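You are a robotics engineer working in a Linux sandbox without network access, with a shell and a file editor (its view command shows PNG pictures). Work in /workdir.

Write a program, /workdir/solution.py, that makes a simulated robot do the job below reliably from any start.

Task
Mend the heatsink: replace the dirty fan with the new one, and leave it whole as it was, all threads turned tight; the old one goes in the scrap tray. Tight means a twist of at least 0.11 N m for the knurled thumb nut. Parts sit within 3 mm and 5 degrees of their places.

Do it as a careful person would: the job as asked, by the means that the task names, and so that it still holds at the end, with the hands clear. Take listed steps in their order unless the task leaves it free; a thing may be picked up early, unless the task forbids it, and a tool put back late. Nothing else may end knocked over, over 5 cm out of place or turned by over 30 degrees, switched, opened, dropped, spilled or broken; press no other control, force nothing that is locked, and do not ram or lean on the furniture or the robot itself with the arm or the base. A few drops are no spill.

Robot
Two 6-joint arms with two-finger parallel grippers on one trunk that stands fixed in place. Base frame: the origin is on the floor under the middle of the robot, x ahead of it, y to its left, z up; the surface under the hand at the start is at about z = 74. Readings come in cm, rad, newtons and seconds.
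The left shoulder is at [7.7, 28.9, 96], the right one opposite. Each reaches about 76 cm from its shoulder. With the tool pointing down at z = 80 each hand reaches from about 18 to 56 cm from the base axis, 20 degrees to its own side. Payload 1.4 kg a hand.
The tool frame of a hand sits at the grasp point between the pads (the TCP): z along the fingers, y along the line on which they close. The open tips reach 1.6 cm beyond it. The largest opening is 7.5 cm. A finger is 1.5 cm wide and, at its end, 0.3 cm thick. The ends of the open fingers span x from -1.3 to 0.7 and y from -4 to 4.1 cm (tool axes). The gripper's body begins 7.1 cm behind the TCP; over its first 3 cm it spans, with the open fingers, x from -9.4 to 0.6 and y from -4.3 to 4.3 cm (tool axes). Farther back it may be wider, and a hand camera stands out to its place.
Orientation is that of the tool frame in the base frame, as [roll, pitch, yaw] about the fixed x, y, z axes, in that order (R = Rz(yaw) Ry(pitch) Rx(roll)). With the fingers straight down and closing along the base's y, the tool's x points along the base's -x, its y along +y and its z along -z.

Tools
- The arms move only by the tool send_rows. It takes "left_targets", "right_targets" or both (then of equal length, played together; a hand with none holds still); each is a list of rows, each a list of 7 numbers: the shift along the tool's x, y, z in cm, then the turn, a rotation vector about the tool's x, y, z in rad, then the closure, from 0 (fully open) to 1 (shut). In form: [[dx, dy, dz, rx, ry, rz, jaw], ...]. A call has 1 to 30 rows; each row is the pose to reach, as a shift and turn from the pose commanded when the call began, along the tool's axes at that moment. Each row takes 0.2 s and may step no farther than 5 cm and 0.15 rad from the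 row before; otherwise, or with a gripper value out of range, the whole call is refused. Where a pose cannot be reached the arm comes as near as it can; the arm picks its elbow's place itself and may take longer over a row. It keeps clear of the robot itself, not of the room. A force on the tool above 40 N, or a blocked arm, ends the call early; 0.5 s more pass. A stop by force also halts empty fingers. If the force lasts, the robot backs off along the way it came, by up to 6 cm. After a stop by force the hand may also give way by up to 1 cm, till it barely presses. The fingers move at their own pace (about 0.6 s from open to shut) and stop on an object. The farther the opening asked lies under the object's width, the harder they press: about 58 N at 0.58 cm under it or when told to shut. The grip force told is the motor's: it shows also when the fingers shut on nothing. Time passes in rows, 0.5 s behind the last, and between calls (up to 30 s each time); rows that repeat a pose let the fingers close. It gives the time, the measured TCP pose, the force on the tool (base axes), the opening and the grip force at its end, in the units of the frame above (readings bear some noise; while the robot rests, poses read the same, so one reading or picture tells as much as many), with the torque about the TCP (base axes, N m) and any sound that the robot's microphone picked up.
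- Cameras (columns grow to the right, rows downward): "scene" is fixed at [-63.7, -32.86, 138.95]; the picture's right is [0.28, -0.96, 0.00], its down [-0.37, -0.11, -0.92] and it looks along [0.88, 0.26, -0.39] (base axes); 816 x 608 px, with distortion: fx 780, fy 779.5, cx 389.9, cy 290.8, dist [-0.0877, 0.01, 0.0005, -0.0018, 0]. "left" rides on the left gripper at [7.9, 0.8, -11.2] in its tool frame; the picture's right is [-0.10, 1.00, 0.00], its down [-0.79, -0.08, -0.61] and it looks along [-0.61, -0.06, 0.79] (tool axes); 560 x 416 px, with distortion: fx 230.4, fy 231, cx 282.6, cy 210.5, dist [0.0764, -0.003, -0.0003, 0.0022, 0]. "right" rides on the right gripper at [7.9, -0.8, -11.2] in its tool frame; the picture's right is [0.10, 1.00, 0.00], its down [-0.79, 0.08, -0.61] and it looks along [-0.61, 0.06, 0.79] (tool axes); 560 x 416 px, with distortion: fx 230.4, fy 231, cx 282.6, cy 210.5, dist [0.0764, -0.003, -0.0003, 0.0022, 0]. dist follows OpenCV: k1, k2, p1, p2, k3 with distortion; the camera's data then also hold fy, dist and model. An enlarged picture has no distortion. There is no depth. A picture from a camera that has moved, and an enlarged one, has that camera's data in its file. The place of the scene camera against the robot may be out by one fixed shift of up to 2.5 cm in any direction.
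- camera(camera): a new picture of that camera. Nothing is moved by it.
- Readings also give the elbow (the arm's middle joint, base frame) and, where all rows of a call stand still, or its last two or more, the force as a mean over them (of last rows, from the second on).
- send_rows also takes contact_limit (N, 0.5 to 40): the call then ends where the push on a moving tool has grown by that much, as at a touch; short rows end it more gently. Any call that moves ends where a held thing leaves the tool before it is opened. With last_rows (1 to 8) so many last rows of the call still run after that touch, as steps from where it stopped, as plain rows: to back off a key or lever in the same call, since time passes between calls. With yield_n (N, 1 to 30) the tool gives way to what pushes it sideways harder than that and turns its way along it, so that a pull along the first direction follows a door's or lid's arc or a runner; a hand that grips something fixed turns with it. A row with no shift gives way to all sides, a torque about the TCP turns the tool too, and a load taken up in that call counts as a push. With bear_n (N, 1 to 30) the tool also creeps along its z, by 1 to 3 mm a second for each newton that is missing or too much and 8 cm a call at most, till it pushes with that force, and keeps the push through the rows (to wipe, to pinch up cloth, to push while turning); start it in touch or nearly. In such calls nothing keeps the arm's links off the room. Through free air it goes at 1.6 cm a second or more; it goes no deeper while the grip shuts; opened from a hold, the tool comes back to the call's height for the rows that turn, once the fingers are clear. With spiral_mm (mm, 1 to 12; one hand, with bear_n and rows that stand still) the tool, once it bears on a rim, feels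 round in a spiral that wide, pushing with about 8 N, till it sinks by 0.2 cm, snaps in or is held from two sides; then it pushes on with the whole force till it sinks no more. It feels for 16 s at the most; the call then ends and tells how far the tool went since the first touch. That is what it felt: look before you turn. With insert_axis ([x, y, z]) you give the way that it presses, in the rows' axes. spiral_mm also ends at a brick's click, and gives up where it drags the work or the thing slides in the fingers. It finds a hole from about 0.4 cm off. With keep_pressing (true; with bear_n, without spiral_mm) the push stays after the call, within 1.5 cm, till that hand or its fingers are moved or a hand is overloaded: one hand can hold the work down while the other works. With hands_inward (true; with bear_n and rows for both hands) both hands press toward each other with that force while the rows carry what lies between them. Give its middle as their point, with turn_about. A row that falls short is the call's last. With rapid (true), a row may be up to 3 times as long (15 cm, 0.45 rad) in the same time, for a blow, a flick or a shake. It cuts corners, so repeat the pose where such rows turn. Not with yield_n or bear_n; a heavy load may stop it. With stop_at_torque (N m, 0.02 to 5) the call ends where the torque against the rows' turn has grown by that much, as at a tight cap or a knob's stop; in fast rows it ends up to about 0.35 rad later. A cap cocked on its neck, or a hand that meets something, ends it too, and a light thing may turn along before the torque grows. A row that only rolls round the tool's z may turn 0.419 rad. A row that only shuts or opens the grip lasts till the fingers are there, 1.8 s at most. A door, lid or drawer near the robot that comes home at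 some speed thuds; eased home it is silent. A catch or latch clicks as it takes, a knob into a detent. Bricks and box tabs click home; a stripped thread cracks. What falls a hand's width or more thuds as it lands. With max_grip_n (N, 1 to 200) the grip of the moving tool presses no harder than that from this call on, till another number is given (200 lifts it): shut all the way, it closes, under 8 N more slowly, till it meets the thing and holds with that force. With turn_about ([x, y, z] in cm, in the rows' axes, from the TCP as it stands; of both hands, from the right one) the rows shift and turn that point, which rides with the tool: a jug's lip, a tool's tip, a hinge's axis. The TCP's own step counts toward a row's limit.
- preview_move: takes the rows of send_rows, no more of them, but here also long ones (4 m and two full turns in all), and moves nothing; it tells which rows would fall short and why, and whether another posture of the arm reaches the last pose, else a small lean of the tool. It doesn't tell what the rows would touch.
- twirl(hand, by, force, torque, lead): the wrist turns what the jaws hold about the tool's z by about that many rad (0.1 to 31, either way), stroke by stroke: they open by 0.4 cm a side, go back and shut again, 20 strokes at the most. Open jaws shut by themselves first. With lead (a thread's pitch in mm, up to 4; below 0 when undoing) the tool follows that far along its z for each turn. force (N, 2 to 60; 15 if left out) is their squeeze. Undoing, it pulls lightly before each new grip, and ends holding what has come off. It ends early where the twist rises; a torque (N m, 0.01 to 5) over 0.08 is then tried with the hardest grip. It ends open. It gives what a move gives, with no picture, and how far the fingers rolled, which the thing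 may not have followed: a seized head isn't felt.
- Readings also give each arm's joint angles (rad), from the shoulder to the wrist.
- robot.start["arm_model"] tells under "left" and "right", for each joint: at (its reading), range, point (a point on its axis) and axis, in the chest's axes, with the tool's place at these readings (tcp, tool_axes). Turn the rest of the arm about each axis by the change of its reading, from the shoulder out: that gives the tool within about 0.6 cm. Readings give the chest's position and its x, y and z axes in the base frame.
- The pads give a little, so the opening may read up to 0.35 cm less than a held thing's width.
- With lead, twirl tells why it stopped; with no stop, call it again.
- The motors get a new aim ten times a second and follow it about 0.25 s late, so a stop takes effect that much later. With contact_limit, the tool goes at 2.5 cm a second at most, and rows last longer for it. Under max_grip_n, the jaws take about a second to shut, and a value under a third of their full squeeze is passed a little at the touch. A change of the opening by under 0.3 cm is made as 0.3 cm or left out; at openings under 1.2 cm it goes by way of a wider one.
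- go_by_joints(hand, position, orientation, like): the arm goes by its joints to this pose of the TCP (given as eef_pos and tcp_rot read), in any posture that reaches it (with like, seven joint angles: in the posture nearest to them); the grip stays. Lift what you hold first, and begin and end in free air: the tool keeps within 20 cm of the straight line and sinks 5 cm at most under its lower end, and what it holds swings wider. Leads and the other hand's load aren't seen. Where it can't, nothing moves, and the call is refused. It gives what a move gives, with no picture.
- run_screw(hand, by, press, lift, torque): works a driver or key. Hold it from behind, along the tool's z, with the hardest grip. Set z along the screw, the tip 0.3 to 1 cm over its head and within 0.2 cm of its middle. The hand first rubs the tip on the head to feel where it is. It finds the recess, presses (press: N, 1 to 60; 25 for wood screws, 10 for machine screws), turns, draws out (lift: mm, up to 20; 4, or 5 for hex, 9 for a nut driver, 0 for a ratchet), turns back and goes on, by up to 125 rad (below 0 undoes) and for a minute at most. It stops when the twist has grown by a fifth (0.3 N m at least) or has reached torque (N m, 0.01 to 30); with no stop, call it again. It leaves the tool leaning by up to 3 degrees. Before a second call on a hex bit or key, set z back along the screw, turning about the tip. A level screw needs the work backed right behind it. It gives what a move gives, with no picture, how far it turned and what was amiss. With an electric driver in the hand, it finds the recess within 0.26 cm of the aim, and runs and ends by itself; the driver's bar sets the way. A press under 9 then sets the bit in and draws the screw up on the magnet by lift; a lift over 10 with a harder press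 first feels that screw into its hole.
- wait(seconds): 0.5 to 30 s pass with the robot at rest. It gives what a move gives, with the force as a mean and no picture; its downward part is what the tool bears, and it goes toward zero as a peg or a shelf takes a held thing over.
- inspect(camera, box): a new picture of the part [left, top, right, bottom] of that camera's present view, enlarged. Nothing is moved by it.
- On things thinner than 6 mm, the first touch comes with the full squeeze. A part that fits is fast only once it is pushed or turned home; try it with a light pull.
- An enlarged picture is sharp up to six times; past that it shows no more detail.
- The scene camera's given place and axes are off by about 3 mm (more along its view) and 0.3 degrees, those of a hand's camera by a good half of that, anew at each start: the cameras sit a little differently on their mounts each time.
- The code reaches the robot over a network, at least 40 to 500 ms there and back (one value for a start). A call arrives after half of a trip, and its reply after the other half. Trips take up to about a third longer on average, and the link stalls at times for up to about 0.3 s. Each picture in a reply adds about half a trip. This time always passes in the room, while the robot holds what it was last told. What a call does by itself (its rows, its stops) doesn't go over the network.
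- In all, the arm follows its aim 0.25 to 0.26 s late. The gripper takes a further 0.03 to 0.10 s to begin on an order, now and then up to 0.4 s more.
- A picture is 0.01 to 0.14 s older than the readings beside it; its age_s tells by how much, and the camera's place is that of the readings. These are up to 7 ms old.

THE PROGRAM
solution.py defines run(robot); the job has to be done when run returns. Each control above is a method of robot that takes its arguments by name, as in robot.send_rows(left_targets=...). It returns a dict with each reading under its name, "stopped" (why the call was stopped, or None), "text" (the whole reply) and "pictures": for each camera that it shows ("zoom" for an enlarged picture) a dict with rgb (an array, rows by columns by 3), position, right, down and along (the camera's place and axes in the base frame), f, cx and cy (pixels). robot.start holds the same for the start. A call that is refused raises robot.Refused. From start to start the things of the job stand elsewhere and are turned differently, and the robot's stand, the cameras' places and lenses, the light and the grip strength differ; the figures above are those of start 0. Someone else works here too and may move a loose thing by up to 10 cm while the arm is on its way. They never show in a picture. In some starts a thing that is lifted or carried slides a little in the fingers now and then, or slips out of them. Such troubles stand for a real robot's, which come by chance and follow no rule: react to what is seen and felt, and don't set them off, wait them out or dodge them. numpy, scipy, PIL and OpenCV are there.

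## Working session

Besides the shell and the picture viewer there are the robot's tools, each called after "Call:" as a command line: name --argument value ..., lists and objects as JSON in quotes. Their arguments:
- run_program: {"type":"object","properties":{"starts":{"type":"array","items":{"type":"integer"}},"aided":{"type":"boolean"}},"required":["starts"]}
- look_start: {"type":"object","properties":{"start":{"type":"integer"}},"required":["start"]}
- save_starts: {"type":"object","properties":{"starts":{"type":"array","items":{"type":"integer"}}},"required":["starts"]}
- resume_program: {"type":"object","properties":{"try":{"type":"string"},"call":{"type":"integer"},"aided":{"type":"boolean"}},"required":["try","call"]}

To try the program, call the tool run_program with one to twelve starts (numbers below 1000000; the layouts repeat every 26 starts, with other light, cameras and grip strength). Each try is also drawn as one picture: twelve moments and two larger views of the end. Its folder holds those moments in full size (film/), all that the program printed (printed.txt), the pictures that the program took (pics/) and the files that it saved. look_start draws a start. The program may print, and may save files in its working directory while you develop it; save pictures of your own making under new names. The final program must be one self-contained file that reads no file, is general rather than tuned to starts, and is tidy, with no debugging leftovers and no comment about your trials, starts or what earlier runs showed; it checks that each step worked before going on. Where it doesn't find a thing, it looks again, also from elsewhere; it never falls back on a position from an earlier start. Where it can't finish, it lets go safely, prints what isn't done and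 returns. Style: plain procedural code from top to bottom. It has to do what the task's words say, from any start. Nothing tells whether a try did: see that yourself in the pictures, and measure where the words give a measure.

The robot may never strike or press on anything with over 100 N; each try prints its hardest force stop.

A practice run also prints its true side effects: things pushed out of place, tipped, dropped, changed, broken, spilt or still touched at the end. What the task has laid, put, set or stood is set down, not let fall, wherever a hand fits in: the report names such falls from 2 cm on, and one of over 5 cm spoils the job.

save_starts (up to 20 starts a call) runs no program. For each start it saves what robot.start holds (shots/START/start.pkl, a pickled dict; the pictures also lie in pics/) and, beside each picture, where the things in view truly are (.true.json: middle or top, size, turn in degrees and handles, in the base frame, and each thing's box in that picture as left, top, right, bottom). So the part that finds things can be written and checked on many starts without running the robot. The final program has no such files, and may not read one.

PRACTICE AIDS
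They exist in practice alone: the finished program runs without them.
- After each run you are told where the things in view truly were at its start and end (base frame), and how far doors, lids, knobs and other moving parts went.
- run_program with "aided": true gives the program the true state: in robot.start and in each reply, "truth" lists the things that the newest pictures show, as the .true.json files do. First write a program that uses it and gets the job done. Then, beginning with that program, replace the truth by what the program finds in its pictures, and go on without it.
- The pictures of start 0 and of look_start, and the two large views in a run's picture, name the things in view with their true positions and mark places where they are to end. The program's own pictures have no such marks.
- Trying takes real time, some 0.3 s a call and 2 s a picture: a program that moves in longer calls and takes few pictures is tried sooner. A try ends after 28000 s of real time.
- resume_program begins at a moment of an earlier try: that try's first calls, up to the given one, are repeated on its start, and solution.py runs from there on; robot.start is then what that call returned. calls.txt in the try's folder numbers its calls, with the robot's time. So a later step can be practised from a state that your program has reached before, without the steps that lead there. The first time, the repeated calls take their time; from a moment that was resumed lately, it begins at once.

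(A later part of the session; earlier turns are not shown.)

Call:
run_program --starts '[3]' --aided true

```text
start 3: the program ran to its end; ended at 21 s after 24 calls; force stops 0; side effects: none; picture: runs/003_start3/film.png
truly, at the start (base frame, cm): new fan middle [22.9, -13.7, 75.2], turned 98.0 degrees; dust filter middle [41.7, -4.9, 82.6], turned -135.0 degrees; wire guard middle [41.7, -4.9, 83.4], turned -135.0 degrees; knurled thumb nut middle [41.7, -1.4, 84.1], turned -135.0 degrees; knurled thumb nut middle [41.7, -8.5, 84.1], turned -135.0 degrees; dirty fan middle [41.7, -4.9, 81.0], turned -135.0 degrees; cool scrap top [53.4, 9.6, 74.4], turned -135.0 degrees; ribbed parts rest middle [37.1, -23.0, 74.6], turned -135.0 degrees; copper heatsink middle [41.7, -4.9, 78.9], turned -135.0 degrees; brown parts box lid flap middle [24.0, -27.6, 74.1], turned to 0.0 degrees (shut 90.0, open 0.0); scrap tray middle [53.4, 9.6, 75.7], turned -135.0 degrees; brown parts box lid middle [17.5, -34.1, 74.1], turned to 0.0 degrees (shut 90.0, open 0.0); brown parts box left lid wing middle [10.2, -26.4, 74.1], turned to 0.0 degrees (shut 90.0, open 0.0); brown parts box right lid wing middle [25.3, -41.4, 74.1], turned to 0.0 degrees (shut 90.0, open 0.0); leaflet middle [69.7, -30.3, 87.3], turned -130.0 degrees
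truly, at the end (base frame, cm): new fan middle [22.9, -13.7, 75.2], turned 98.0 degrees; dust filter middle [41.7, -4.9, 82.6], turned -135.0 degrees; wire guard middle [41.7, -4.9, 83.4], turned -135.0 degrees; knurled thumb nut middle [41.7, -1.4, 84.1], turned -135.0 degrees; knurled thumb nut middle [41.7, -8.5, 84.1], turned -135.0 degrees; dirty fan middle [41.7, -4.9, 81.0], turned -135.0 degrees; cool scrap top [53.4, 9.6, 74.4], turned -135.0 degrees; copper heatsink middle [41.7, -4.9, 78.9], turned -135.0 degrees; scrap tray middle [53.4, 9.6, 75.7], turned -135.0 degrees; ribbed parts rest middle [37.1, -23.0, 74.6], turned -135.0 degrees; brown parts box lid flap middle [24.0, -27.6, 74.1], turned to 0.0 degrees (shut 90.0, open 0.0); leaflet middle [69.7, -30.3, 87.3], turned -130.0 degrees; brown parts box lid middle [17.5, -34.1, 74.1], turned to 0.0 degrees (shut 90.0, open 0.0); brown parts box left lid wing middle [10.2, -26.4, 74.1], turned to 0.0 degrees (shut 90.0, open 0.0); door middle [40.4, 75.8, 99.9], turned to 0.0 degrees (shut 0.0, open 100.0); brown parts box right lid wing middle [25.3, -41.4, 74.1], turned to 0.0 degrees (shut 90.0, open 0.0)
truly, parts that move: brown parts box lid flap turns from 90 (shut) to 0 (open) degrees: 0 at the start, 0 to 0 on the way, 0 at the end; brown parts box lid turns from 90 (shut) to 0 (open) degrees: 0 at the start, 0 to 0 on the way, 0 at the end; brown parts box left lid wing turns from 90 (shut) to 0 (open) degrees: 0 at the start, 0 to 0 on the way, 0 at the end; brown parts box right lid wing turns from 90 (shut) to 0 (open) degrees: 0 at the start, 0 to 0 on the way, 0 at the end; door turns from 0 (shut) to 100 (open) degrees: 0 at the start, 0 to 0 on the way, 0 at the end
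'centre': [37.1, -23.0, 74.6], 'size': [9.0, 18.0, 1.2], 'yaw': -135.0, 'tilt': 0, 'foot_top_z': [74.0, 75.2]}, {'name': 'scrap tray', 'centre': [53.4, 9.6, 75.7], 'size': [13.0, 12.0, 3.5], 'yaw': -135.0, 'tilt': 0, 'foot_top_z': [74.0, 77.5]}, {'name': 'brown parts box lid flap', 'centre': [24.0, -27.6, 74.1], 'handles': [[25.0, -26.6, 74.1]], 'moves': 'turns', 'axis': [0.71, -0.71, 0.0], 'pivot': [22.6, -29.1, 74.1], 'now': 0.0, 'shut_open': [90.0, 0.0]}, {'name': 'leaflet', 'centre': [69.7, -30.3, 87.3], 'size': [42.0, 19.3, 26.5], 'yaw': -130.0, 'tilt': 0, 'foot_top_z': [74.0, 100.5]}, {'name': 'brown parts box lid', 'centre': [17.5, -34.1, 74.1], 'moves': 'turns', 'axis': [0.71, -0.71, 0.0], 'pivot': [12.4, -39.2, 74.1], 'now': 0.0, 'shut_open': [90.0, 0.0]}, {'name': 'brown parts box left lid wing', 'centre': [10.2, -26.4, 74.1], 'handles': [[10.0, -24.4, 74.1]], 'moves': 'turns', 'axis': [0.71, 0.71, 0.0], 'pivot': [11.4, -28.0, 74.1], 'now': 0.0, 'shut_open': [90.0, 0.0]}, {'name': 'door', 'centre': [40.4, 75.8, 99.9], 'handles': [[54.0, 50.9, 97.8]], 'moves': 'turns', 'axis': [0.0, 0.0, -1.0], 'pivot': [11.0, 101.8, 100.0], 'now': 0.0, 'shut_open': [0.0, 100.0]}]
clock: 20.4
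left_eef_pos: [30.21, 35.16, 99.97]
left_tcp_rot: [3.131, 0.002, -3.14]
left_wrist_force: [0.3, 0.6, 0.4]
left_mean force: [0.82, -0.18, 0.34]
left_torque: [0.06, 0.01, 0.0]
left_opening: 7.49
left_finger_force: 0.0
left_joint angles: [-0.173, 0.07, 0.0, 1.676, 1.393, 1.581, -0.171]
left_elbow: [9.8, 30.7, 122.3]
right_eef_pos: [41.86, -4.84, 89.18]
right_tcp_rot: [3.135, 0.007, 3.138]
right_wrist_force: [-1.3, -2.0, -0.9]
right_mean force: [-4.29, -2.59, -1.59]
right_torque: [0.03, -0.01, 0.02]
right_opening: 3.81
right_finger_force: 0.2
right_joint angles: [0.557, 0.86, 0.0, 0.948, 1.325, 1.569, 0.562]
right_elbow: [24.71, -18.3, 113.21]
right joints allow a turn about the tool's z of: [1.396, -2.618]
chest position: [0.01, 0.02, 96.01]
chest axes: [[1.0, 0.0, 0.0], [0.0, 1.0, 0.0], [0.0, 0.0, 1.0]] dict_keys(['stopped', 'text', 'clock', 'left_eef_pos', 'left_tcp_rot', 'left_wrist_force', 'left_mean force', 'left_torque', 'left_opening', 'left_finger_force', 'left_joint angles', 'left_elbow', 'right_eef_pos', 'right_tcp_rot', 'right_wrist_force', 'right_mean force', 'right_torque', 'right_opening', 'right_finger_force', 'right_joint angles', 'right_elbow', "right joints allow a turn about the tool's z of", 'chest position', 'chest axes', 'truth', 'pictures']) dict_keys([])
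```

```bash
cd /workdir/runs/003_start3; ls -R; cat calls.txt; cut -c1-400 printed.txt | head -220
```

```text
.:
calls.txt
film
film.png
pics
printed.txt
solution.py

./film:
00_0s.png
01_0s.png
02_6s.png
03_6s.png
04_6s.png
05_11s.png
06_11s.png
07_16s.png
08_16s.png
09_16s.png
10_21s.png
11_21s.png

./pics:
000_left.json
000_left.png
000_right.json
000_right.png
000_scene.json
000_scene.png
001_zoom.json
001_zoom.png
002_zoom.json
002_zoom.png
003_zoom.json
003_zoom.png
004_zoom.json
004_zoom.png
005_zoom.json
005_zoom.png
006_zoom.json
006_zoom.png
007_zoom.json
007_zoom.png
011_right.json
011_right.png
012_zoom.json
012_zoom.png
014_right.json
014_right.png
015_zoom.json
015_zoom.png
018_right.json
018_right.png
019_zoom.json
019_zoom.png
021_right.json
021_right.png
023_zoom.json
023_zoom.png
025_right.json
025_right.png
026_zoom.json
026_zoom.png
1 0.3 s inspect
2 0.8 s inspect
3 1.5 s inspect
4 2.0 s inspect
5 2.6 s inspect
6 3.2 s inspect
7 3.8 s inspect
8 5.5 s go_by_joints
9 7.1 s go_by_joints
10 7.5 s camera
11 8.1 s inspect
12 9.6 s go_by_joints
13 10.0 s camera
14 10.6 s inspect
15 12.1 s go_by_joints
16 12.6 s camera
17 13.2 s inspect
18 15.2 s go_by_joints
19 15.6 s camera
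20 16.1 s inspect
21 17.7 s go_by_joints
22 18.1 s camera
23 18.7 s inspect
24 20.4 s send_rows
<class 'list'> [{'name': 'new fan', 'centre': [22.9, -13.7, 75.2], 'size': [6.0, 6.0, 2.5], 'yaw': 98.0, 'tilt': 0, 'foot_top_z': [74.0, 76.5]}, {'name': 'dust filter', 'centre': [41.7, -4.9, 82.6], 'size': [6.0, 6.0, 0.7], 'yaw': -135.0, 'tilt': 0, 'foot_top_z': [82.3, 83.0]}, {'name': 'wire guard', 'centre': [41.7, -4.9, 83.4], 'size': [5.9, 5.9, 0.8], 'yaw': -135.0, 'tilt': 0, 'foot_top_z': [83
['Refused', '__class__', '__copy__', '__deepcopy__', '__delattr__', '__dict__', '__dir__', '__doc__', '__eq__', '__firstlineno__', '__format__', '__ge__', '__getattr__', '__getattribute__', '__getstate__', '__gt__', '__hash__', '__init__', '__init_subclass__', '__le__', '__lt__', '__module__', '__ne__', '__new__', '__reduce__', '__reduce_ex__', '__repr__', '__setattr__', '__sizeof__', '__static_at
1.72 times; it has an f, cx and cy of its own
{'position': array([ 43.91,  50.12, 153.42]), 'right': array([-0.9998,  0.0203,  0.    ]), 'down': array([ 0.0158,  0.7756, -0.631 ]), 'along': array([-0.0128, -0.6308, -0.7758]), 'f': 1308.2, 'cx': 777.4, 'cy': 501.4, 'age_s': 0.043, 'rgb': (606, 816, 3)}
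clock: 5.5
left_eef_pos: [30.32, 35.23, 99.93]
left_tcp_rot: [3.129, 0.006, -3.14]
left_wrist_force: [-0.7, -0.4, 0.1]
left_torque: [0.03, -0.06, 0.04]
left_opening: 7.49
left_finger_force: 0.2
left_joint angles: [-0.175, 0.072, 0.0, 1.674, 1.391, 1.581, -0.171]
left_elbow: [9.8, 30.7, 122.3]
right_eef_pos: [29.88, -14.81, 98.51]
right_tcp_rot: [3.133, 0.001, -3.141]
right_wrist_force: [-0.3, 0.4, -0.6]
right_torque: [0.0, 0.0, -0.01]
right_opening: 7.49
right_finger_force: 0.0
right_joint angles: [0.489, 0.182, 0.0, 1.607, 1.347, 1.564, 0.489]
right_elbow: [12.0, -26.79, 122.0]
chest position: [0.01, 0.02, 96.01]
chest axes: [[1.0, 0.0001, 0.0], [-0.0001, 1.0, 0.0], [0.0, 0.0, 1.0]]
GO [np.float64(41.7), np.float64(-4.9), 92] 
 clock: 7.1
left_eef_pos: [30.32, 35.2, 99.93]
left_tcp_rot: [3.131, 0.006, -3.14]
left_wrist_force: [0.6, 0.8, 0.8]
left_torque: [0.08, -0.03, -0.03]
left_opening: 7.49
left_finger_force: 0.0
left_joint angles: [-0.173, 0.072, 0.0, 1.674, 1.389, 1.581, -0.171]
left_elbow: [9.8, 30.7, 122.3]
right_eef_pos: [41.83, -4.9, 92.23]
right_tcp_rot: [3.132, 0.009, 3.141]
right_wrist_force: [-8.2, -5.0, -3.1]
right_torque: [0.04, -0.05, 0.05]
right_opening: 7.49
right_finger_force: 0.1
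right_joint angles: [0.557, 0.866, 0.0, 0.82, 1.443, 1.567, 0.557]
right_elbow: [24.81, -18.3, 113.1]
chest position: [0.01, 0.02, 96.01]
chest axes: [[1.0, 0.0, 0.0], [0.0, 1.0, 0.0], [0.0, 0.0, 1.0]]
taken
{'position': array([ 33.88,  -5.78, 103.37]), 'right': array([-0.0966,  0.9952,  0.0095]), 'down': array([0.781 , 0.0699, 0.6207]), 'along': array([ 0.6171,  0.0675, -0.784 ]), 'f': 515.4, 'cx': 275.3, 'cy': 325.6, 'age_s': 0.031, 'rgb': (414, 560, 3)}
[{'name': 'new fan', 'centre': [22.9, -13.7, 75.2], 'size': [6.0, 6.0, 2.5], 'yaw': 98.0, 'tilt': 0, 'foot_top_z': [74.0, 76.5]}, {'name': 'dust filter', 'centre': [41.7, -4.9, 82.6], 'size': [6.0, 6.0, 0.7], 'yaw': -135.0, 'tilt': 0, 'foot_top_z': [82.3, 83.0]}, {'name': 'wire guard', 'centre': [41.7, -4.9, 83.4], 'size': [5.9, 5.9, 0.8], 'yaw': -135.0, 'tilt': 0, 'foot_top_z': [83.0, 83.8]}, {'n
GO [np.float64(41.7), np.float64(-4.9), 90] 
 clock: 9.6
left_eef_pos: [30.32, 35.18, 99.92]
left_tcp_rot: [3.131, 0.006, -3.14]
left_wrist_force: [0.6, 1.4, 0.2]
left_torque: [0.07, -0.04, 0.03]
left_opening: 7.49
left_finger_force: 0.1
left_joint angles: [-0.173, 0.07, 0.0, 1.674, 1.391, 1.581, -0.171]
left_elbow: [9.8, 30.7, 122.3]
right_eef_pos: [41.66, -4.98, 90.24]
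right_tcp_rot: [3.138, 0.004, -2.361]
right_wrist_force: [0.2, -0.9, 0.1]
right_torque: [-0.01, -0.03, -0.04]
right_opening: 7.49
right_finger_force: 0.0
right_joint angles: [0.627, 0.901, 0.0, 0.836, 1.401, 1.567, -0.154]
right_elbow: [24.4, -16.69, 112.4]
chest position: [0.01, 0.02, 96.01]
chest axes: [[1.0, 0.0, 0.0], [0.0, 1.0, 0.0], [0.0, 0.0, 1.0]]
taken
{'position': array([ 36.62, -11.16, 101.43]), 'right': array([-0.7681,  0.6404,  0.0027]), 'down': array([0.507 , 0.6055, 0.6136]), 'along': array([ 0.3913,  0.4727, -0.7896]), 'f': 515.4, 'cx': 275.3, 'cy': 325.6, 'age_s': 0.027, 'rgb': (414, 560, 3)}
[{'name': 'new fan', 'centre': [22.9, -13.7, 75.2], 'size': [6.0, 6.0, 2.5], 'yaw': 98.0, 'tilt': 0, 'foot_top_z': [74.0, 76.5]}, {'name': 'dust filter', 'centre': [41.7, -4.9, 82.6], 'size': [6.0, 6.0, 0.7], 'yaw': -135.0, 'tilt': 0, 'foot_top_z': [82.3, 83.0]}, {'name': 'wire guard', 'centre': [41.7, -4.9, 83.4], 'size': [5.9, 5.9, 0.8], 'yaw': -135.0, 'tilt': 0, 'foot_top_z': [83.0, 83.8]}, {'n
GO [np.float64(41.7), np.float64(-4.9), 90] 
 clock: 12.1
left_eef_pos: [30.22, 35.16, 99.98]
left_tcp_rot: [3.131, 0.002, -3.14]
left_wrist_force: [0.9, 0.1, 0.2]
left_torque: [0.05, -0.04, -0.02]
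left_opening: 7.49
left_finger_force: 0.1
left_joint angles: [-0.173, 0.07, 0.0, 1.674, 1.395, 1.581, -0.171]
left_elbow: [9.8, 30.7, 122.3]
right_eef_pos: [41.77, -5.11, 89.75]
right_tcp_rot: [3.135, -0.004, -1.581]
right_wrist_force: [-1.0, -0.3, 0.2]
right_torque: [-0.07, -0.06, -0.04]
right_opening: 7.49
right_finger_force: 0.0
right_joint angles: [0.686, 0.817, 0.0, 1.005, 1.326, 1.569, -0.874]
right_elbow: [22.48, -16.62, 114.11]
chest position: [0.01, 0.02, 96.01]
chest axes: [[1.0, 0.0, 0.0], [0.0, 1.0, 0.0], [0.0, 0.0, 1.0]]
taken
{'position': array([ 42.51, -12.88, 101.05]), 'right': array([-0.9958, -0.0909,  0.0083]), 'down': array([-0.0671,  0.7907,  0.6086]), 'along': array([-0.0618,  0.6055, -0.7934]), 'f': 515.4, 'cx': 275.3, 'cy': 325.6, 'age_s': 0.029, 'rgb': (414, 560, 3)}
[{'name': 'new fan', 'centre': [22.9, -13.7, 75.2], 'size': [6.0, 6.0, 2.5], 'yaw': 98.0, 'tilt': 0, 'foot_top_z': [74.0, 76.5]}, {'name': 'dust filter', 'centre': [41.7, -4.9, 82.6], 'size': [6.0, 6.0, 0.7], 'yaw': -135.0, 'tilt': 0, 'foot_top_z': [82.3, 83.0]}, {'name': 'wire guard', 'centre': [41.7, -4.9, 83.4], 'size': [5.9, 5.9, 0.8], 'yaw': -135.0, 'tilt': 0, 'foot_top_z': [83.0, 83.8]}, {'n
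GO [np.float64(41.7), np.float64(-4.9), 90] 
 clock: 15.2
left_eef_pos: [30.23, 35.15, 99.97]
left_tcp_rot: [3.131, 0.002, -3.14]
left_wrist_force: [1.0, -0.5, 0.4]
left_torque: [0.06, 0.0, 0.04]
left_opening: 7.49
left_finger_force: 0.2
left_joint angles: [-0.173, 0.07, 0.0, 1.676, 1.393, 1.581, -0.171]
left_elbow: [9.8, 30.7, 122.3]
right_eef_pos: [41.64, -4.8, 89.7]
right_tcp_rot: [-3.133, -0.002, 2.361]
right_wrist_force: [1.3, 1.2, 0.9]
right_torque: [-0.03, 0.07, 0.03]
right_opening: 7.49
right_finger_force: 0.0
right_joint angles: [0.518, 0.733, 0.0, 1.154, 1.264, 1.571, 1.299]
right_elbow: [23.11, -20.29, 115.59]
chest position: [0.01, 0.02, 96.01]
chest axes: [[1.0, 0.0, 0.0], [0.0, 1.0, 0.0], [0.0, 0.0, 1.0]]
taken
{'position': array([ 35.54,   0.22, 100.96]), 'right': array([ 0.6304,  0.7762, -0.0088]), 'down': array([ 0.6193, -0.496 ,  0.6087]), 'along': array([ 0.4681, -0.3892, -0.7933]), 'f': 515.4, 'cx': 275.3, 'cy': 325.6, 'age_s': 0.024, 'rgb': (414, 560, 3)}
[{'name': 'new fan', 'centre': [22.9, -13.7, 75.2], 'size': [6.0, 6.0, 2.5], 'yaw': 98.0, 'tilt': 0, 'foot_top_z': [74.0, 76.5]}, {'name': 'dust filter', 'centre': [41.7, -4.9, 82.6], 'size': [6.0, 6.0, 0.7], 'yaw': -135.0, 'tilt': 0, 'foot_top_z': [82.3, 83.0]}, {'name': 'wire guard', 'centre': [41.7, -4.9, 83.4], 'size': [5.9, 5.9, 0.8], 'yaw': -135.0, 'tilt': 0, 'foot_top_z': [83.0, 83.8]}, {'n
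GO [np.float64(41.7), np.float64(-4.9), 88] 
 clock: 17.7
left_eef_pos: [30.22, 35.17, 99.97]
left_tcp_rot: [3.131, 0.002, -3.14]
left_wrist_force: [1.1, -0.1, -0.5]
left_torque: [0.04, 0.02, 0.02]
left_opening: 7.49
left_finger_force: 0.0
left_joint angles: [-0.173, 0.07, 0.0, 1.676, 1.393, 1.581, -0.171]
left_elbow: [9.8, 30.7, 122.3]
right_eef_pos: [41.79, -4.95, 88.1]
right_tcp_rot: [3.136, 0.003, 3.133]
right_wrist_force: [-6.1, -4.4, -2.3]
right_torque: [0.01, -0.04, -0.01]
right_opening: 7.49
right_finger_force: 0.0
right_joint angles: [0.555, 0.859, 0.0, 0.995, 1.281, 1.567, 0.564]
right_elbow: [24.7, -18.41, 113.2]
chest position: [0.01, 0.02, 96.01]
chest axes: [[1.0, 0.0, 0.0], [0.0, 1.0, 0.0], [0.0, 0.0, 1.0]]
taken
{'position': array([33.87, -5.66, 99.32]), 'right': array([-0.0938,  0.9956,  0.0023]), 'down': array([0.7833, 0.0724, 0.6173]), 'along': array([ 0.6144,  0.0597, -0.7867]), 'f': 515.4, 'cx': 275.3, 'cy': 325.6, 'age_s': 0.023, 'rgb': (414, 560, 3)}
[{'name': 'new fan', 'centre': [22.9, -13.7, 75.2], 'size': [6.0, 6.0, 2.5], 'yaw': 98.0, 'tilt': 0, 'foot_top_z': [74.0, 76.5]}, {'name': 'dust filter', 'centre': [41.7, -4.9, 82.6], 'size': [6.0, 6.0, 0.7], 'yaw': -135.0, 'tilt': 0, 'foot_top_z': [82.3, 83.0]}, {'name': 'wire guard', 'centre': [41.7, -4.9, 83.4], 'size': [5.9, 5.9, 0.8], 'yaw': -135.0, 'tilt': 0, 'foot_top_z': [83.0, 83.8]}, {'n
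clock: 20.4
left_eef_pos: [30.21, 35.16, 99.97]
left_tcp_rot: [3.131, 0.002, -3.14]
left_wrist_force: [0.3, 0.6, 0.4]
left_mean force: [0.82, -0.18, 0.34]
left_torque: [0.06, 0.01, 0.0]
left_opening: 7.49
left_finger_force: 0.0
left_joint angles: [-0.173, 0.07, 0.0, 1.676, 1.393, 1.581, -0.171]
left_elbow: [9.8, 30.7, 122.3]
right_eef_pos: [41.86, -4.84, 89.18]
right_tcp_rot: [3.135, 0.007, 3.138]
right_wrist_force: [-1.3, -2.0, -0.9]
right_mean force: [-4.29, -2.59, -1.59]
right_torque: [0.03, -0.01, 0.02]
right_opening: 3.81
right_finger_force: 0.2
right_joint angles: [0.557, 0.86, 0.0, 0.948, 1.325, 1.569, 0.562]
right_elbow: [24.71, -18.3, 113.21]
right joints allow a turn about the tool's z of: [1.396, -2.618]
chest position: [0.01, 0.02, 96.01]
chest axes: [[1.0, 0.0, 0.0], [0.0, 1.0, 0.0], [0.0, 0.0, 1.0]] dict_keys(['stopped', 'text', 'clock', 'left_eef_pos', 'left_tcp_rot', 'left_wrist_force', 'left_mean force', 'left_torque', 'left_opening', 'left_finger_force', 'left_joint angles', 'left_elbow', 'right_eef_pos', 'right_tcp_rot', 'right_wrist_force', 'right_mean force', 'right_torque', 'right_opening', 'right_finger_force', 'right_jo
```

View /workdir/runs/003_start3/film.png

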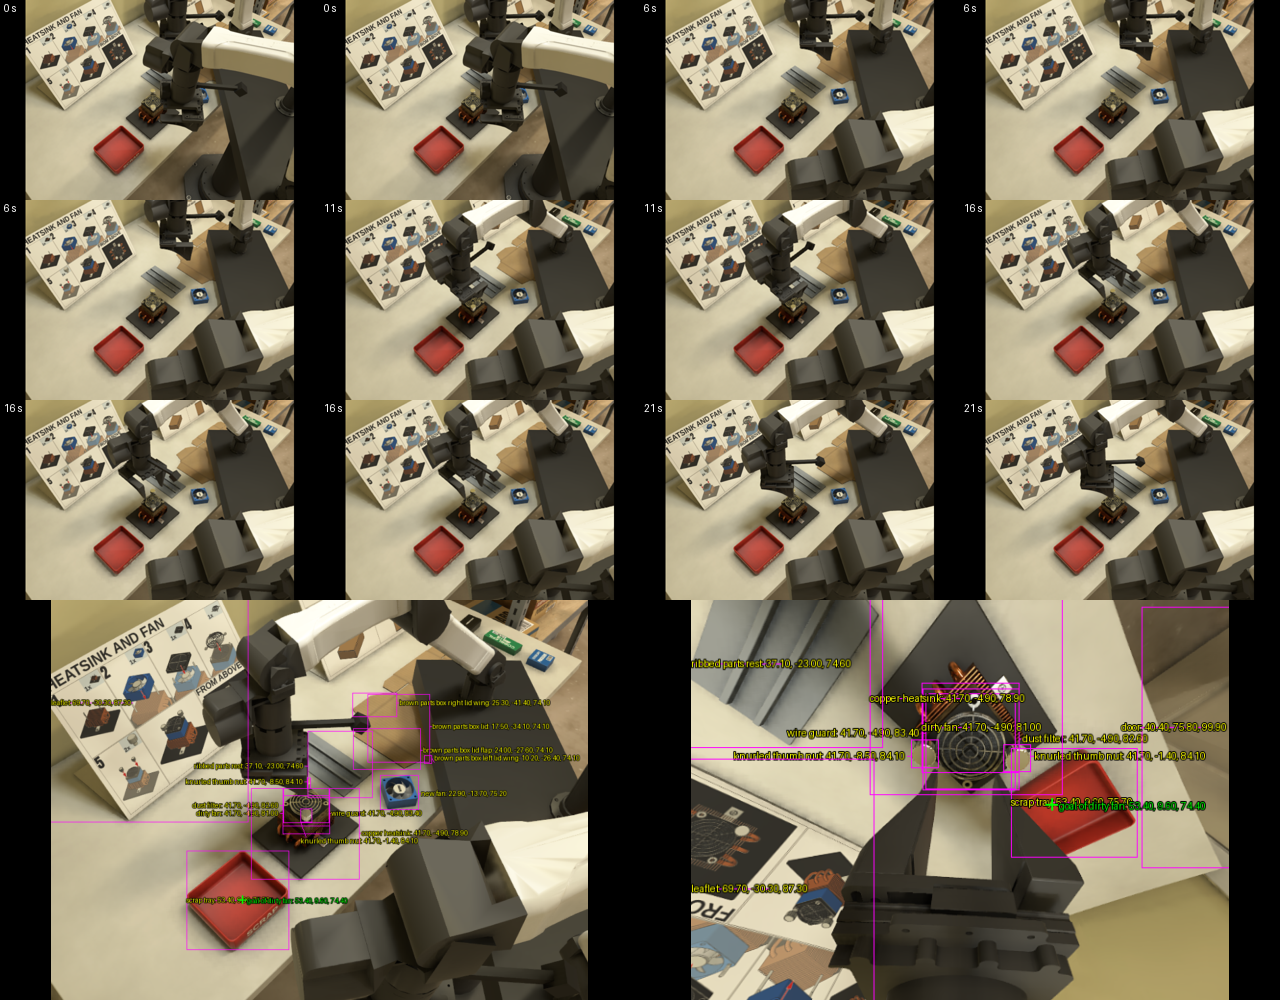

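```bash
cd /workdir; cat > mont.py <<'E'
import sys,cv2,numpy as np
def mont(files,out,cols=3,w=None,label=True):
    ims=[cv2.imread(f) if isinstance(f,str) else f for f in files]
    if w: ims=[cv2.resize(i,(w,int(i.shape[0]*w/i.shape[1])),interpolation=cv2.INTER_AREA if w<i.shape[1] else cv2.INTER_CUBIC) for i in ims]
    H=max(i.shape[0] for i in ims);W=max(i.shape[1] for i in ims)
    rows=(len(ims)+cols-1)//cols
    o=np.zeros((rows*H,cols*W,3),np.uint8)
    for k,i in enumerate(ims):
        y,x=k//cols*H,k%cols*W
        o[y:y+i.shape[0],x:x+i.shape[1]]=i
        if label and isinstance(files[k],str): cv2.putText(o,files[k].replace('runs/','').replace('pics/','')[-40:],(x+3,y+14),0,0.45,(255,0,255),1)
    cv2.imwrite(out,o)
if __name__=='__main__':
    mont(sys.argv[4:],sys.argv[1],int(sys.argv[2]),int(sys.argv[3]) or None)
E
P=runs/003_start3/pics; python3 mont.py m1.png 3 640 $P/00[2-7]_zoom.png;  python3 mont.py m2.png 3 0 $P/0[12]?_zoom.png
```

```text
(no output)
```

View /workdir/m1.png

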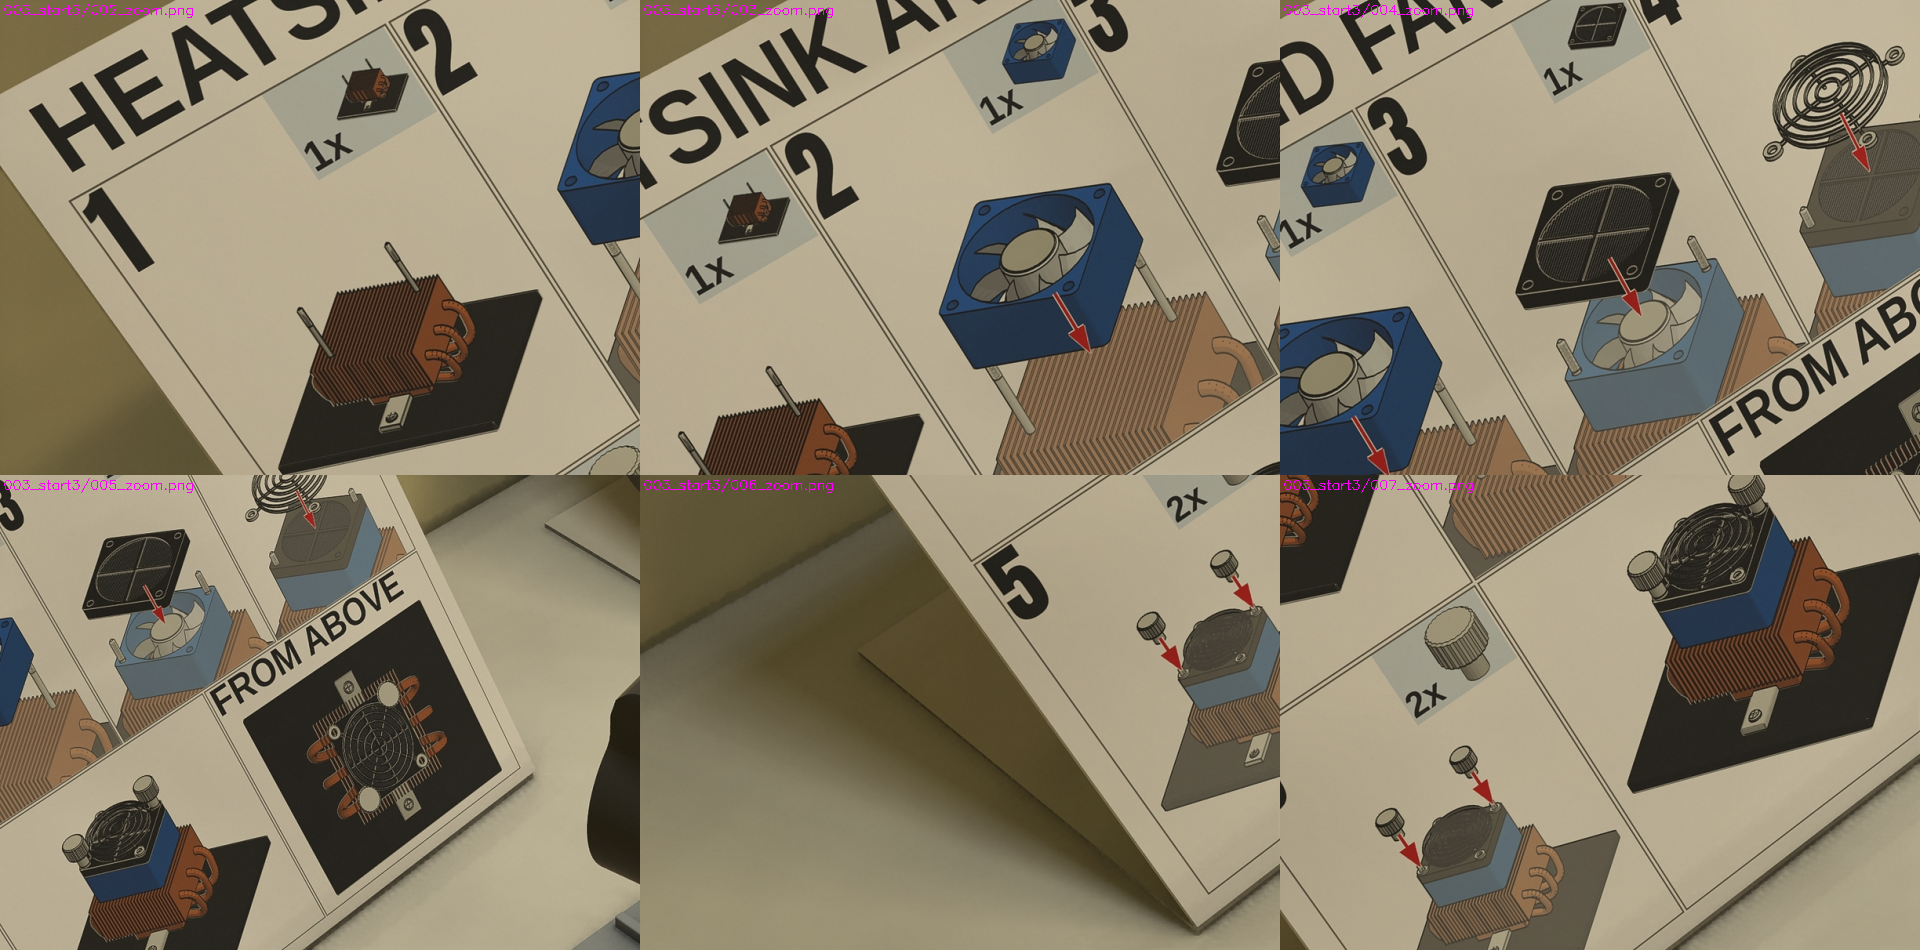

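View /workdir/m2.png

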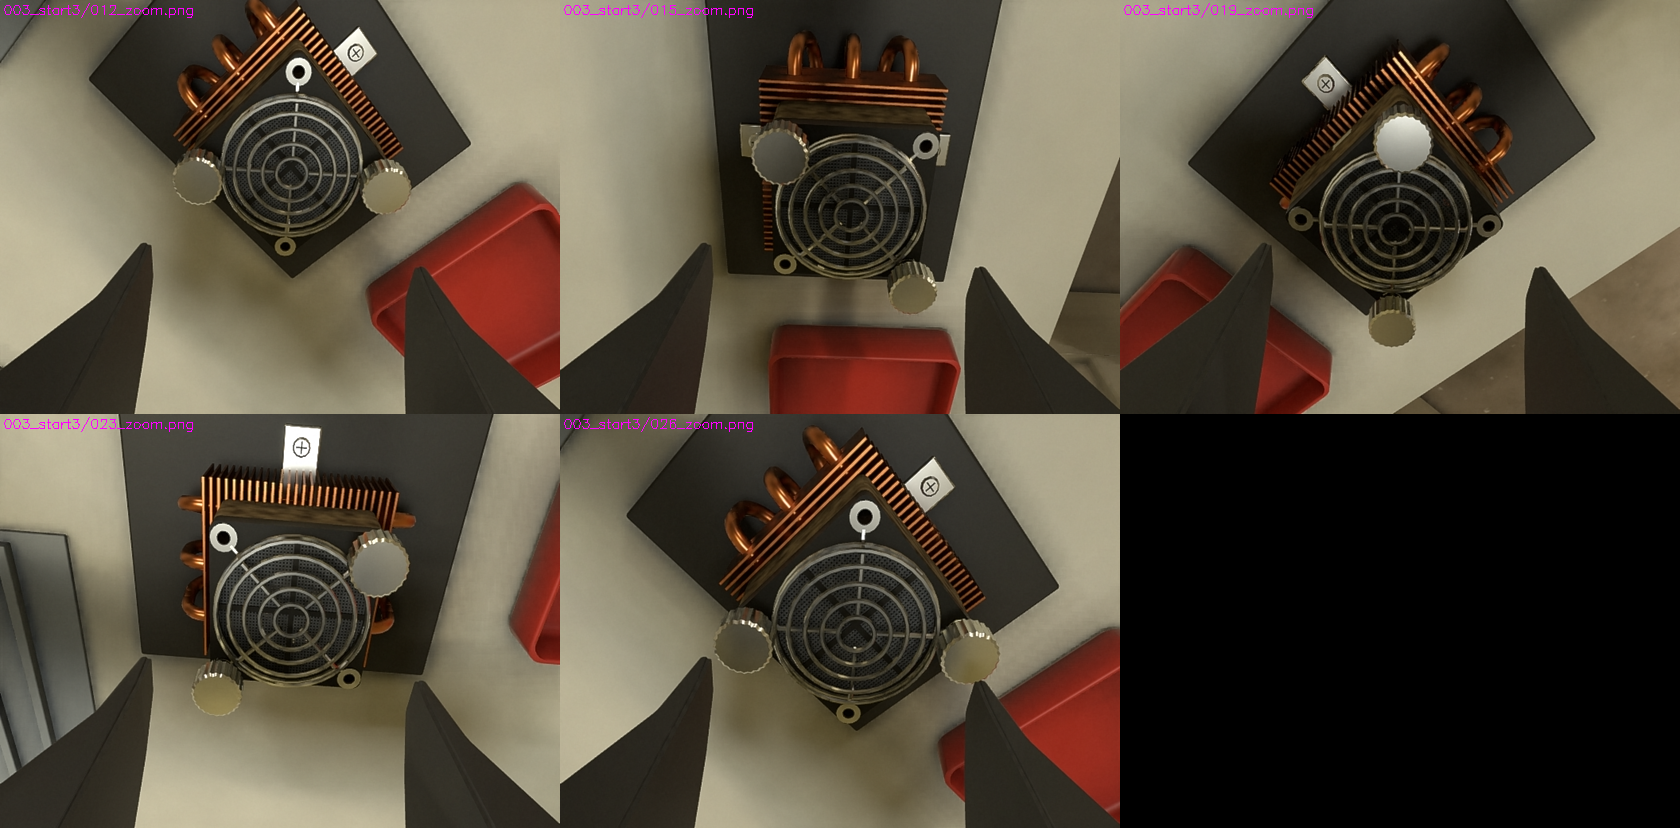

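```bash
cd /workdir; cat > solution.py <<'E'
import numpy as np, cv2, pickle
from scipy.spatial.transform import Rotation as Rot

def down(yaw, tx=0, ty=0):
    return Rot.from_rotvec([tx,ty,0],degrees=True).as_matrix() @ Rot.from_euler('z', yaw, degrees=True).as_matrix() @ np.diag([-1., 1, -1])

def proj(p, X):
    d = np.atleast_2d(X) - p['position']
    z = d @ p['along']; x = d @ p['right'] / z; y = d @ p['down'] / z
    k = 1 + p['dist'][0]*(x*x+y*y)
    return np.c_[p['cx'] + p['f']*x*k, p['cy'] + p['f']*y*k]

def run(robot):
    th = {t['name']: t for t in robot.start['truth']}
    h = np.array(th['copper heatsink']['centre'])
    hand = 'right' if h[1] < 0 else 'left'
    other = 'left' if hand == 'right' else 'right'
    sg = 1 if hand == 'right' else -1
    log = [robot.start]
    Rz = Rot.from_euler('z', -135, degrees=True).as_matrix()
    corners = np.array([[x, y, 0] for x in (-9, 9) for y in (-7.5, 7.5)]) @ Rz.T + [h[0], h[1], 74.5]
    robot.go_by_joints(hand=other, position=[30, sg*35, 100], orientation=[3.1416, 0, 3.1416])
    p0 = robot.start[hand]
    R0 = Rot.from_euler('xyz', robot.start[hand + '_tcp_rot']).as_matrix()
    t0 = np.array(robot.start[hand + '_eef_pos'])
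    rng = np.random.default_rng(1)
    n = 0
    while n < 45:
        yaw = sg * rng.uniform(-70, 135)
        p = h + [rng.uniform(-16, 3), sg*rng.uniform(-16, 4), 0]
        far = np.hypot(*(p - h)[:2]) > 12
        p[2] = rng.uniform(79 if far else 89, 95)
        R = down(yaw, *rng.uniform(-6, 6, 2))
        cam = dict(p0); M = R @ R0.T
        cam['position'] = p + M @ (p0['position'] - t0)
        for k in ('right', 'down', 'along'): cam[k] = M @ p0[k]
        uv = proj(cam, corners)
        if uv[:,0].min() < 0 or uv[:,0].max() > 560 or uv[:,1].min() < 0 or uv[:,1].max() > 240 or ((corners-cam['position'])@cam['along']).min() < 3: continue
        o = list(map(float, Rot.from_matrix(R).as_euler('xyz')))
        try:
            if n and last[2] < 90: robot.go_by_joints(hand=hand, position=[last[0], last[1], 91], orientation=lo)
            if p[2] < 90: robot.go_by_joints(hand=hand, position=[p[0], p[1], 91], orientation=o)
            r = robot.go_by_joints(hand=hand, position=list(map(float, p)), orientation=o)
        except robot.Refused as e:
            print('refused', e); continue
        last, lo = list(map(float, p)), o
        w = robot.wait(seconds=0.5)
        z = robot.inspect(camera=hand, box=[int(v) for v in (*uv.min(0), *uv.max(0))])
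        log.append(dict(cmd=(p, R), go=r, wait=w, zoom=z, hand=hand))
        n += 1
    pickle.dump(log, open('log.pkl', 'wb'))
E
```

```text
(no output)
```

Call:
run_program --starts '[3,29,10]' --aided true

```text
start 3: the program crashed; ended at 2 s after 1 calls; force stops 0; side effects: none; picture: runs/004_start3/film.png
truly, at the start (base frame, cm): new fan middle [22.9, -13.7, 75.2], turned 98.0 degrees; dust filter middle [41.7, -4.9, 82.6], turned -135.0 degrees; wire guard middle [41.7, -4.9, 83.4], turned -135.0 degrees; knurled thumb nut middle [41.7, -1.4, 84.1], turned -135.0 degrees; knurled thumb nut middle [41.7, -8.5, 84.1], turned -135.0 degrees; dirty fan middle [41.7, -4.9, 81.0], turned -135.0 degrees; cool scrap top [53.4, 9.6, 74.4], turned -135.0 degrees; ribbed parts rest middle [37.1, -23.0, 74.6], turned -135.0 degrees; copper heatsink middle [41.7, -4.9, 78.9], turned -135.0 degrees; brown parts box lid flap middle [24.0, -27.6, 74.1], turned to 0.0 degrees (shut 90.0, open 0.0); scrap tray middle [53.4, 9.6, 75.7], turned -135.0 degrees; brown parts box lid middle [17.5, -34.1, 74.1], turned to 0.0 degrees (shut 90.0, open 0.0); brown parts box left lid wing middle [10.2, -26.4, 74.1], turned to 0.0 degrees (shut 90.0, open 0.0); brown parts box right lid wing middle [25.3, -41.4, 74.1], turned to 0.0 degrees (shut 90.0, open 0.0); leaflet middle [69.7, -30.3, 87.3], turned -130.0 degrees
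truly, at the end (base frame, cm): new fan middle [22.9, -13.7, 75.2], turned 98.0 degrees; dust filter middle [41.7, -4.9, 82.6], turned -135.0 degrees; wire guard middle [41.7, -4.9, 83.4], turned -135.0 degrees; knurled thumb nut middle [41.7, -1.4, 84.1], turned -135.0 degrees; knurled thumb nut middle [41.7, -8.5, 84.1], turned -135.0 degrees; dirty fan middle [41.7, -4.9, 81.0], turned -135.0 degrees; cool scrap top [53.4, 9.6, 74.4], turned -135.0 degrees; ribbed parts rest middle [37.1, -23.0, 74.6], turned -135.0 degrees; copper heatsink middle [41.7, -4.9, 78.9], turned -135.0 degrees; brown parts box lid flap middle [24.0, -27.6, 74.1], turned to 0.0 degrees (shut 90.0, open 0.0); brown parts box lid middle [17.5, -34.1, 74.1], turned to 0.0 degrees (shut 90.0, open 0.0); brown parts box left lid wing middle [10.2, -26.4, 74.1], turned to 0.0 degrees (shut 90.0, open 0.0); brown parts box right lid wing middle [25.3, -41.4, 74.1], turned to 0.0 degrees (shut 90.0, open 0.0); brown parts box back wall middle [10.7, -41.0, 74.1], turned to -0.0 degrees (shut 90.0, open 0.0); scrap tray middle [53.4, 9.6, 75.7], turned -135.0 degrees; door middle [40.4, 75.8, 99.9], turned to 0.0 degrees (shut 0.0, open 100.0)
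truly, parts that move: brown parts box lid flap turns from 90 (shut) to 0 (open) degrees: 0 at the start, 0 to 0 on the way, 0 at the end; brown parts box lid turns from 90 (shut) to 0 (open) degrees: 0 at the start, 0 to 0 on the way, 0 at the end; brown parts box left lid wing turns from 90 (shut) to 0 (open) degrees: 0 at the start, 0 to 0 on the way, 0 at the end; brown parts box right lid wing turns from 90 (shut) to 0 (open) degrees: 0 at the start, 0 to 0 on the way, 0 at the end; door turns from 0 (shut) to 100 (open) degrees: 0 at the start, 0 to 0 on the way, 0 at the end; brown parts box back wall turns from 90 (shut) to 0 (open) degrees: -0 at the start, -0 to -0 on the way, -0 at the end
Traceback (most recent call last):
  File "solution.py", line 23, in run
    p0 = robot.start[hand]
         ~~~~~~~~~~~^^^^^^
KeyError: 'right'

start 29: the program crashed; ended at 1 s after 1 calls; force stops 0; side effects: none; picture: runs/004_start29/film.png
truly, at the start (base frame, cm): new fan middle [22.9, -13.7, 75.2], turned 98.0 degrees; dust filter middle [41.7, -4.9, 82.6], turned -135.0 degrees; wire guard middle [41.7, -4.9, 83.4], turned -135.0 degrees; knurled thumb nut middle [41.7, -1.4, 84.1], turned -135.0 degrees; knurled thumb nut middle [41.7, -8.5, 84.1], turned -135.0 degrees; dirty fan middle [41.7, -4.9, 81.0], turned -135.0 degrees; cool scrap top [53.4, 9.6, 74.4], turned -135.0 degrees; copper heatsink middle [41.7, -4.9, 78.9], turned -135.0 degrees; ribbed parts rest middle [37.1, -23.0, 74.6], turned -135.0 degrees; brown parts box lid flap middle [24.0, -27.6, 74.1], turned to 0.0 degrees (shut 90.0, open 0.0); brown parts box lid middle [17.5, -34.1, 74.1], turned to 0.0 degrees (shut 90.0, open 0.0); scrap tray middle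 [53.4, 9.6, 75.7], turned -135.0 degrees; brown parts box right lid wing middle [25.3, -41.4, 74.1], turned to 0.0 degrees (shut 90.0, open 0.0); brown parts box back wall middle [10.7, -41.0, 74.1], turned to -0.0 degrees (shut 90.0, open 0.0); brown parts box right back ear middle [18.9, -49.3, 74.1], turned to 0.0 degrees (shut 90.0, open 0.0); leaflet middle [69.7, -30.3, 87.3], turned -130.0 degrees
truly, at the end (base frame, cm): new fan middle [22.9, -13.7, 75.2], turned 98.0 degrees; dust filter middle [41.7, -4.9, 82.6], turned -135.0 degrees; wire guard middle [41.7, -4.9, 83.4], turned -135.0 degrees; knurled thumb nut middle [41.7, -1.4, 84.1], turned -135.0 degrees; knurled thumb nut middle [41.7, -8.5, 84.1], turned -135.0 degrees; dirty fan middle [41.7, -4.9, 81.0], turned -135.0 degrees; cool scrap top [53.4, 9.6, 74.4], turned -135.0 degrees; copper heatsink middle [41.7, -4.9, 78.9], turned -135.0 degrees; ribbed parts rest middle [37.1, -23.0, 74.6], turned -135.0 degrees; brown parts box lid flap middle [24.0, -27.6, 74.1], turned to 0.0 degrees (shut 90.0, open 0.0); brown parts box lid middle [17.5, -34.1, 74.1], turned to 0.0 degrees (shut 90.0, open 0.0); door lever middle [60.8, 55.4, 102.1], turned to -0.0 degrees (shut 0.0, open 40.0); brown parts box right lid wing middle [25.3, -41.4, 74.1], turned to 0.0 degrees (shut 90.0, open 0.0); scrap tray middle [53.4, 9.6, 75.7], turned -135.0 degrees; brown parts box back wall middle [10.7, -41.0, 74.1], turned to -0.0 degrees (shut 90.0, open 0.0); door middle [40.4, 75.8, 99.9], turned to 0.0 degrees (shut 0.0, open 100.0)
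truly, parts that move: brown parts box lid flap turns from 90 (shut) to 0 (open) degrees: 0 at the start, 0 to 0 on the way, 0 at the end; brown parts box lid turns from 90 (shut) to 0 (open) degrees: 0 at the start, 0 to 0 on the way, 0 at the end; brown parts box right lid wing turns from 90 (shut) to 0 (open) degrees: 0 at the start, 0 to 0 on the way, 0 at the end; brown parts box back wall turns from 90 (shut) to 0 (open) degrees: -0 at the start, -0 to -0 on the way, -0 at the end; brown parts box right back ear turns from 90 (shut) to 0 (open) degrees: 0 at the start, 0 to 0 on the way, 0 at the end; door lever turns from 0 (shut) to 40 (open) degrees: -0 at the start, -0 to -0 on the way, -0 at the end; door turns from 0 (shut) to 100 (open) degrees: 0 at the start, 0 to 0 on the way, 0 at the end
Traceback (most recent call last):
  File "solution.py", line 23, in run
    p0 = robot.start[hand]
         ~~~~~~~~~~~^^^^^^
KeyError: 'right'

start 10: the program crashed; ended at 2 s after 1 calls; force stops 0; side effects: none; picture: runs/004_start10/film.png
truly, at the start (base frame, cm): new fan middle [30.5, 0.9, 75.2], turned 121.0 degrees; dust filter middle [45.3, 5.7, 82.6], turned -135.0 degrees; wire guard middle [45.3, 5.7, 83.4], turned -135.0 degrees; knurled thumb nut middle [45.3, 9.2, 84.1], turned -135.0 degrees; knurled thumb nut middle [45.3, 2.1, 84.1], turned -135.0 degrees; dirty fan middle [45.3, 5.7, 81.0], turned -135.0 degrees; cool scrap top [56.9, 20.2, 74.4], turned -135.0 degrees; brown parts box lid flap middle [27.6, -17.0, 74.1], turned to 0.0 degrees (shut 90.0, open 0.0); ribbed parts rest middle [40.7, -12.4, 74.6], turned -135.0 degrees; brown parts box left lid wing middle [13.7, -15.8, 74.1], turned to 0.0 degrees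 (shut 90.0, open 0.0); copper heatsink middle [45.3, 5.7, 78.9], turned -135.0 degrees; brown parts box lid middle [21.0, -23.5, 74.1], turned to 0.0 degrees (shut 90.0, open 0.0); brown parts box right lid wing middle [28.8, -30.8, 74.1], turned to 0.0 degrees (shut 90.0, open 0.0); brown parts box back wall middle [14.2, -30.4, 74.1], turned to -0.0 degrees (shut 90.0, open 0.0); scrap tray middle [56.9, 20.2, 75.7], turned -135.0 degrees; brown parts box right back ear middle [22.4, -38.7, 74.1], turned to 0.0 degrees (shut 90.0, open 0.0)
truly, at the end (base frame, cm): new fan middle [30.5, 0.9, 75.2], turned 121.0 degrees; dust filter middle [45.3, 5.7, 82.6], turned -135.0 degrees; wire guard middle [45.3, 5.7, 83.4], turned -135.0 degrees; knurled thumb nut middle [45.3, 9.2, 84.1], turned -135.0 degrees; knurled thumb nut middle [45.3, 2.1, 84.1], turned -135.0 degrees; dirty fan middle [45.3, 5.7, 81.0], turned -135.0 degrees; cool scrap top [56.9, 20.2, 74.4], turned -135.0 degrees; brown parts box right lid wing middle [28.8, -30.8, 74.1], turned to 0.0 degrees (shut 90.0, open 0.0); brown parts box right back ear middle [22.4, -38.7, 74.1], turned to 0.0 degrees (shut 90.0, open 0.0); brown parts box lid middle [21.0, -23.5, 74.1], turned to 0.0 degrees (shut 90.0, open 0.0); brown parts box back wall middle [14.2, -30.4, 74.1], turned to -0.0 degrees (shut 90.0, open 0.0); leaflet middle [30.7, -61.1, 87.3], turned -135.0 degrees; brown parts box lid flap middle [27.6, -17.0, 74.1], turned to 0.0 degrees (shut 90.0, open 0.0); brown parts box right side middle [15.2, -45.9, 74.1], turned to 0.0 degrees (shut 90.0, open 0.0); brown parts box middle [7.0, -37.6, 74.1], turned -45.0 degrees; copper heatsink middle [45.3, 5.7, 78.9], turned -135.0 degrees
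truly, parts that move: brown parts box lid flap turns from 90 (shut) to 0 (open) degrees: 0 at the start, 0 to 0 on the way, 0 at the end; brown parts box left lid wing turns from 90 (shut) to 0 (open) degrees: 0 at the start, 0 to 0 on the way, 0 at the end; brown parts box lid turns from 90 (shut) to 0 (open) degrees: 0 at the start, 0 to 0 on the way, 0 at the end; brown parts box right lid wing turns from 90 (shut) to 0 (open) degrees: 0 at the start, 0 to 0 on the way, 0 at the end; brown parts box back wall turns from 90 (shut) to 0 (open) degrees: -0 at the start, -0 to -0 on the way, -0 at the end; brown parts box right back ear turns from 90 (shut) to 0 (open) degrees: 0 at the start, 0 to 0 on the way, 0 at the end; brown parts box right side turns from 90 (shut) to 0 (open) degrees: 0 at the start, 0 to 0 on the way, 0 at the end
Traceback (most recent call last):
  File "solution.py", line 23, in run
    p0 = robot.start[hand]
         ~~~~~~~~~~~^^^^^^
KeyError: 'left'
```

```bash
cd /workdir; sed -i "s/p0 = robot.start\[hand\]/p0 = robot.start['pictures'][hand]/" solution.py
```

```text
(no output)
```

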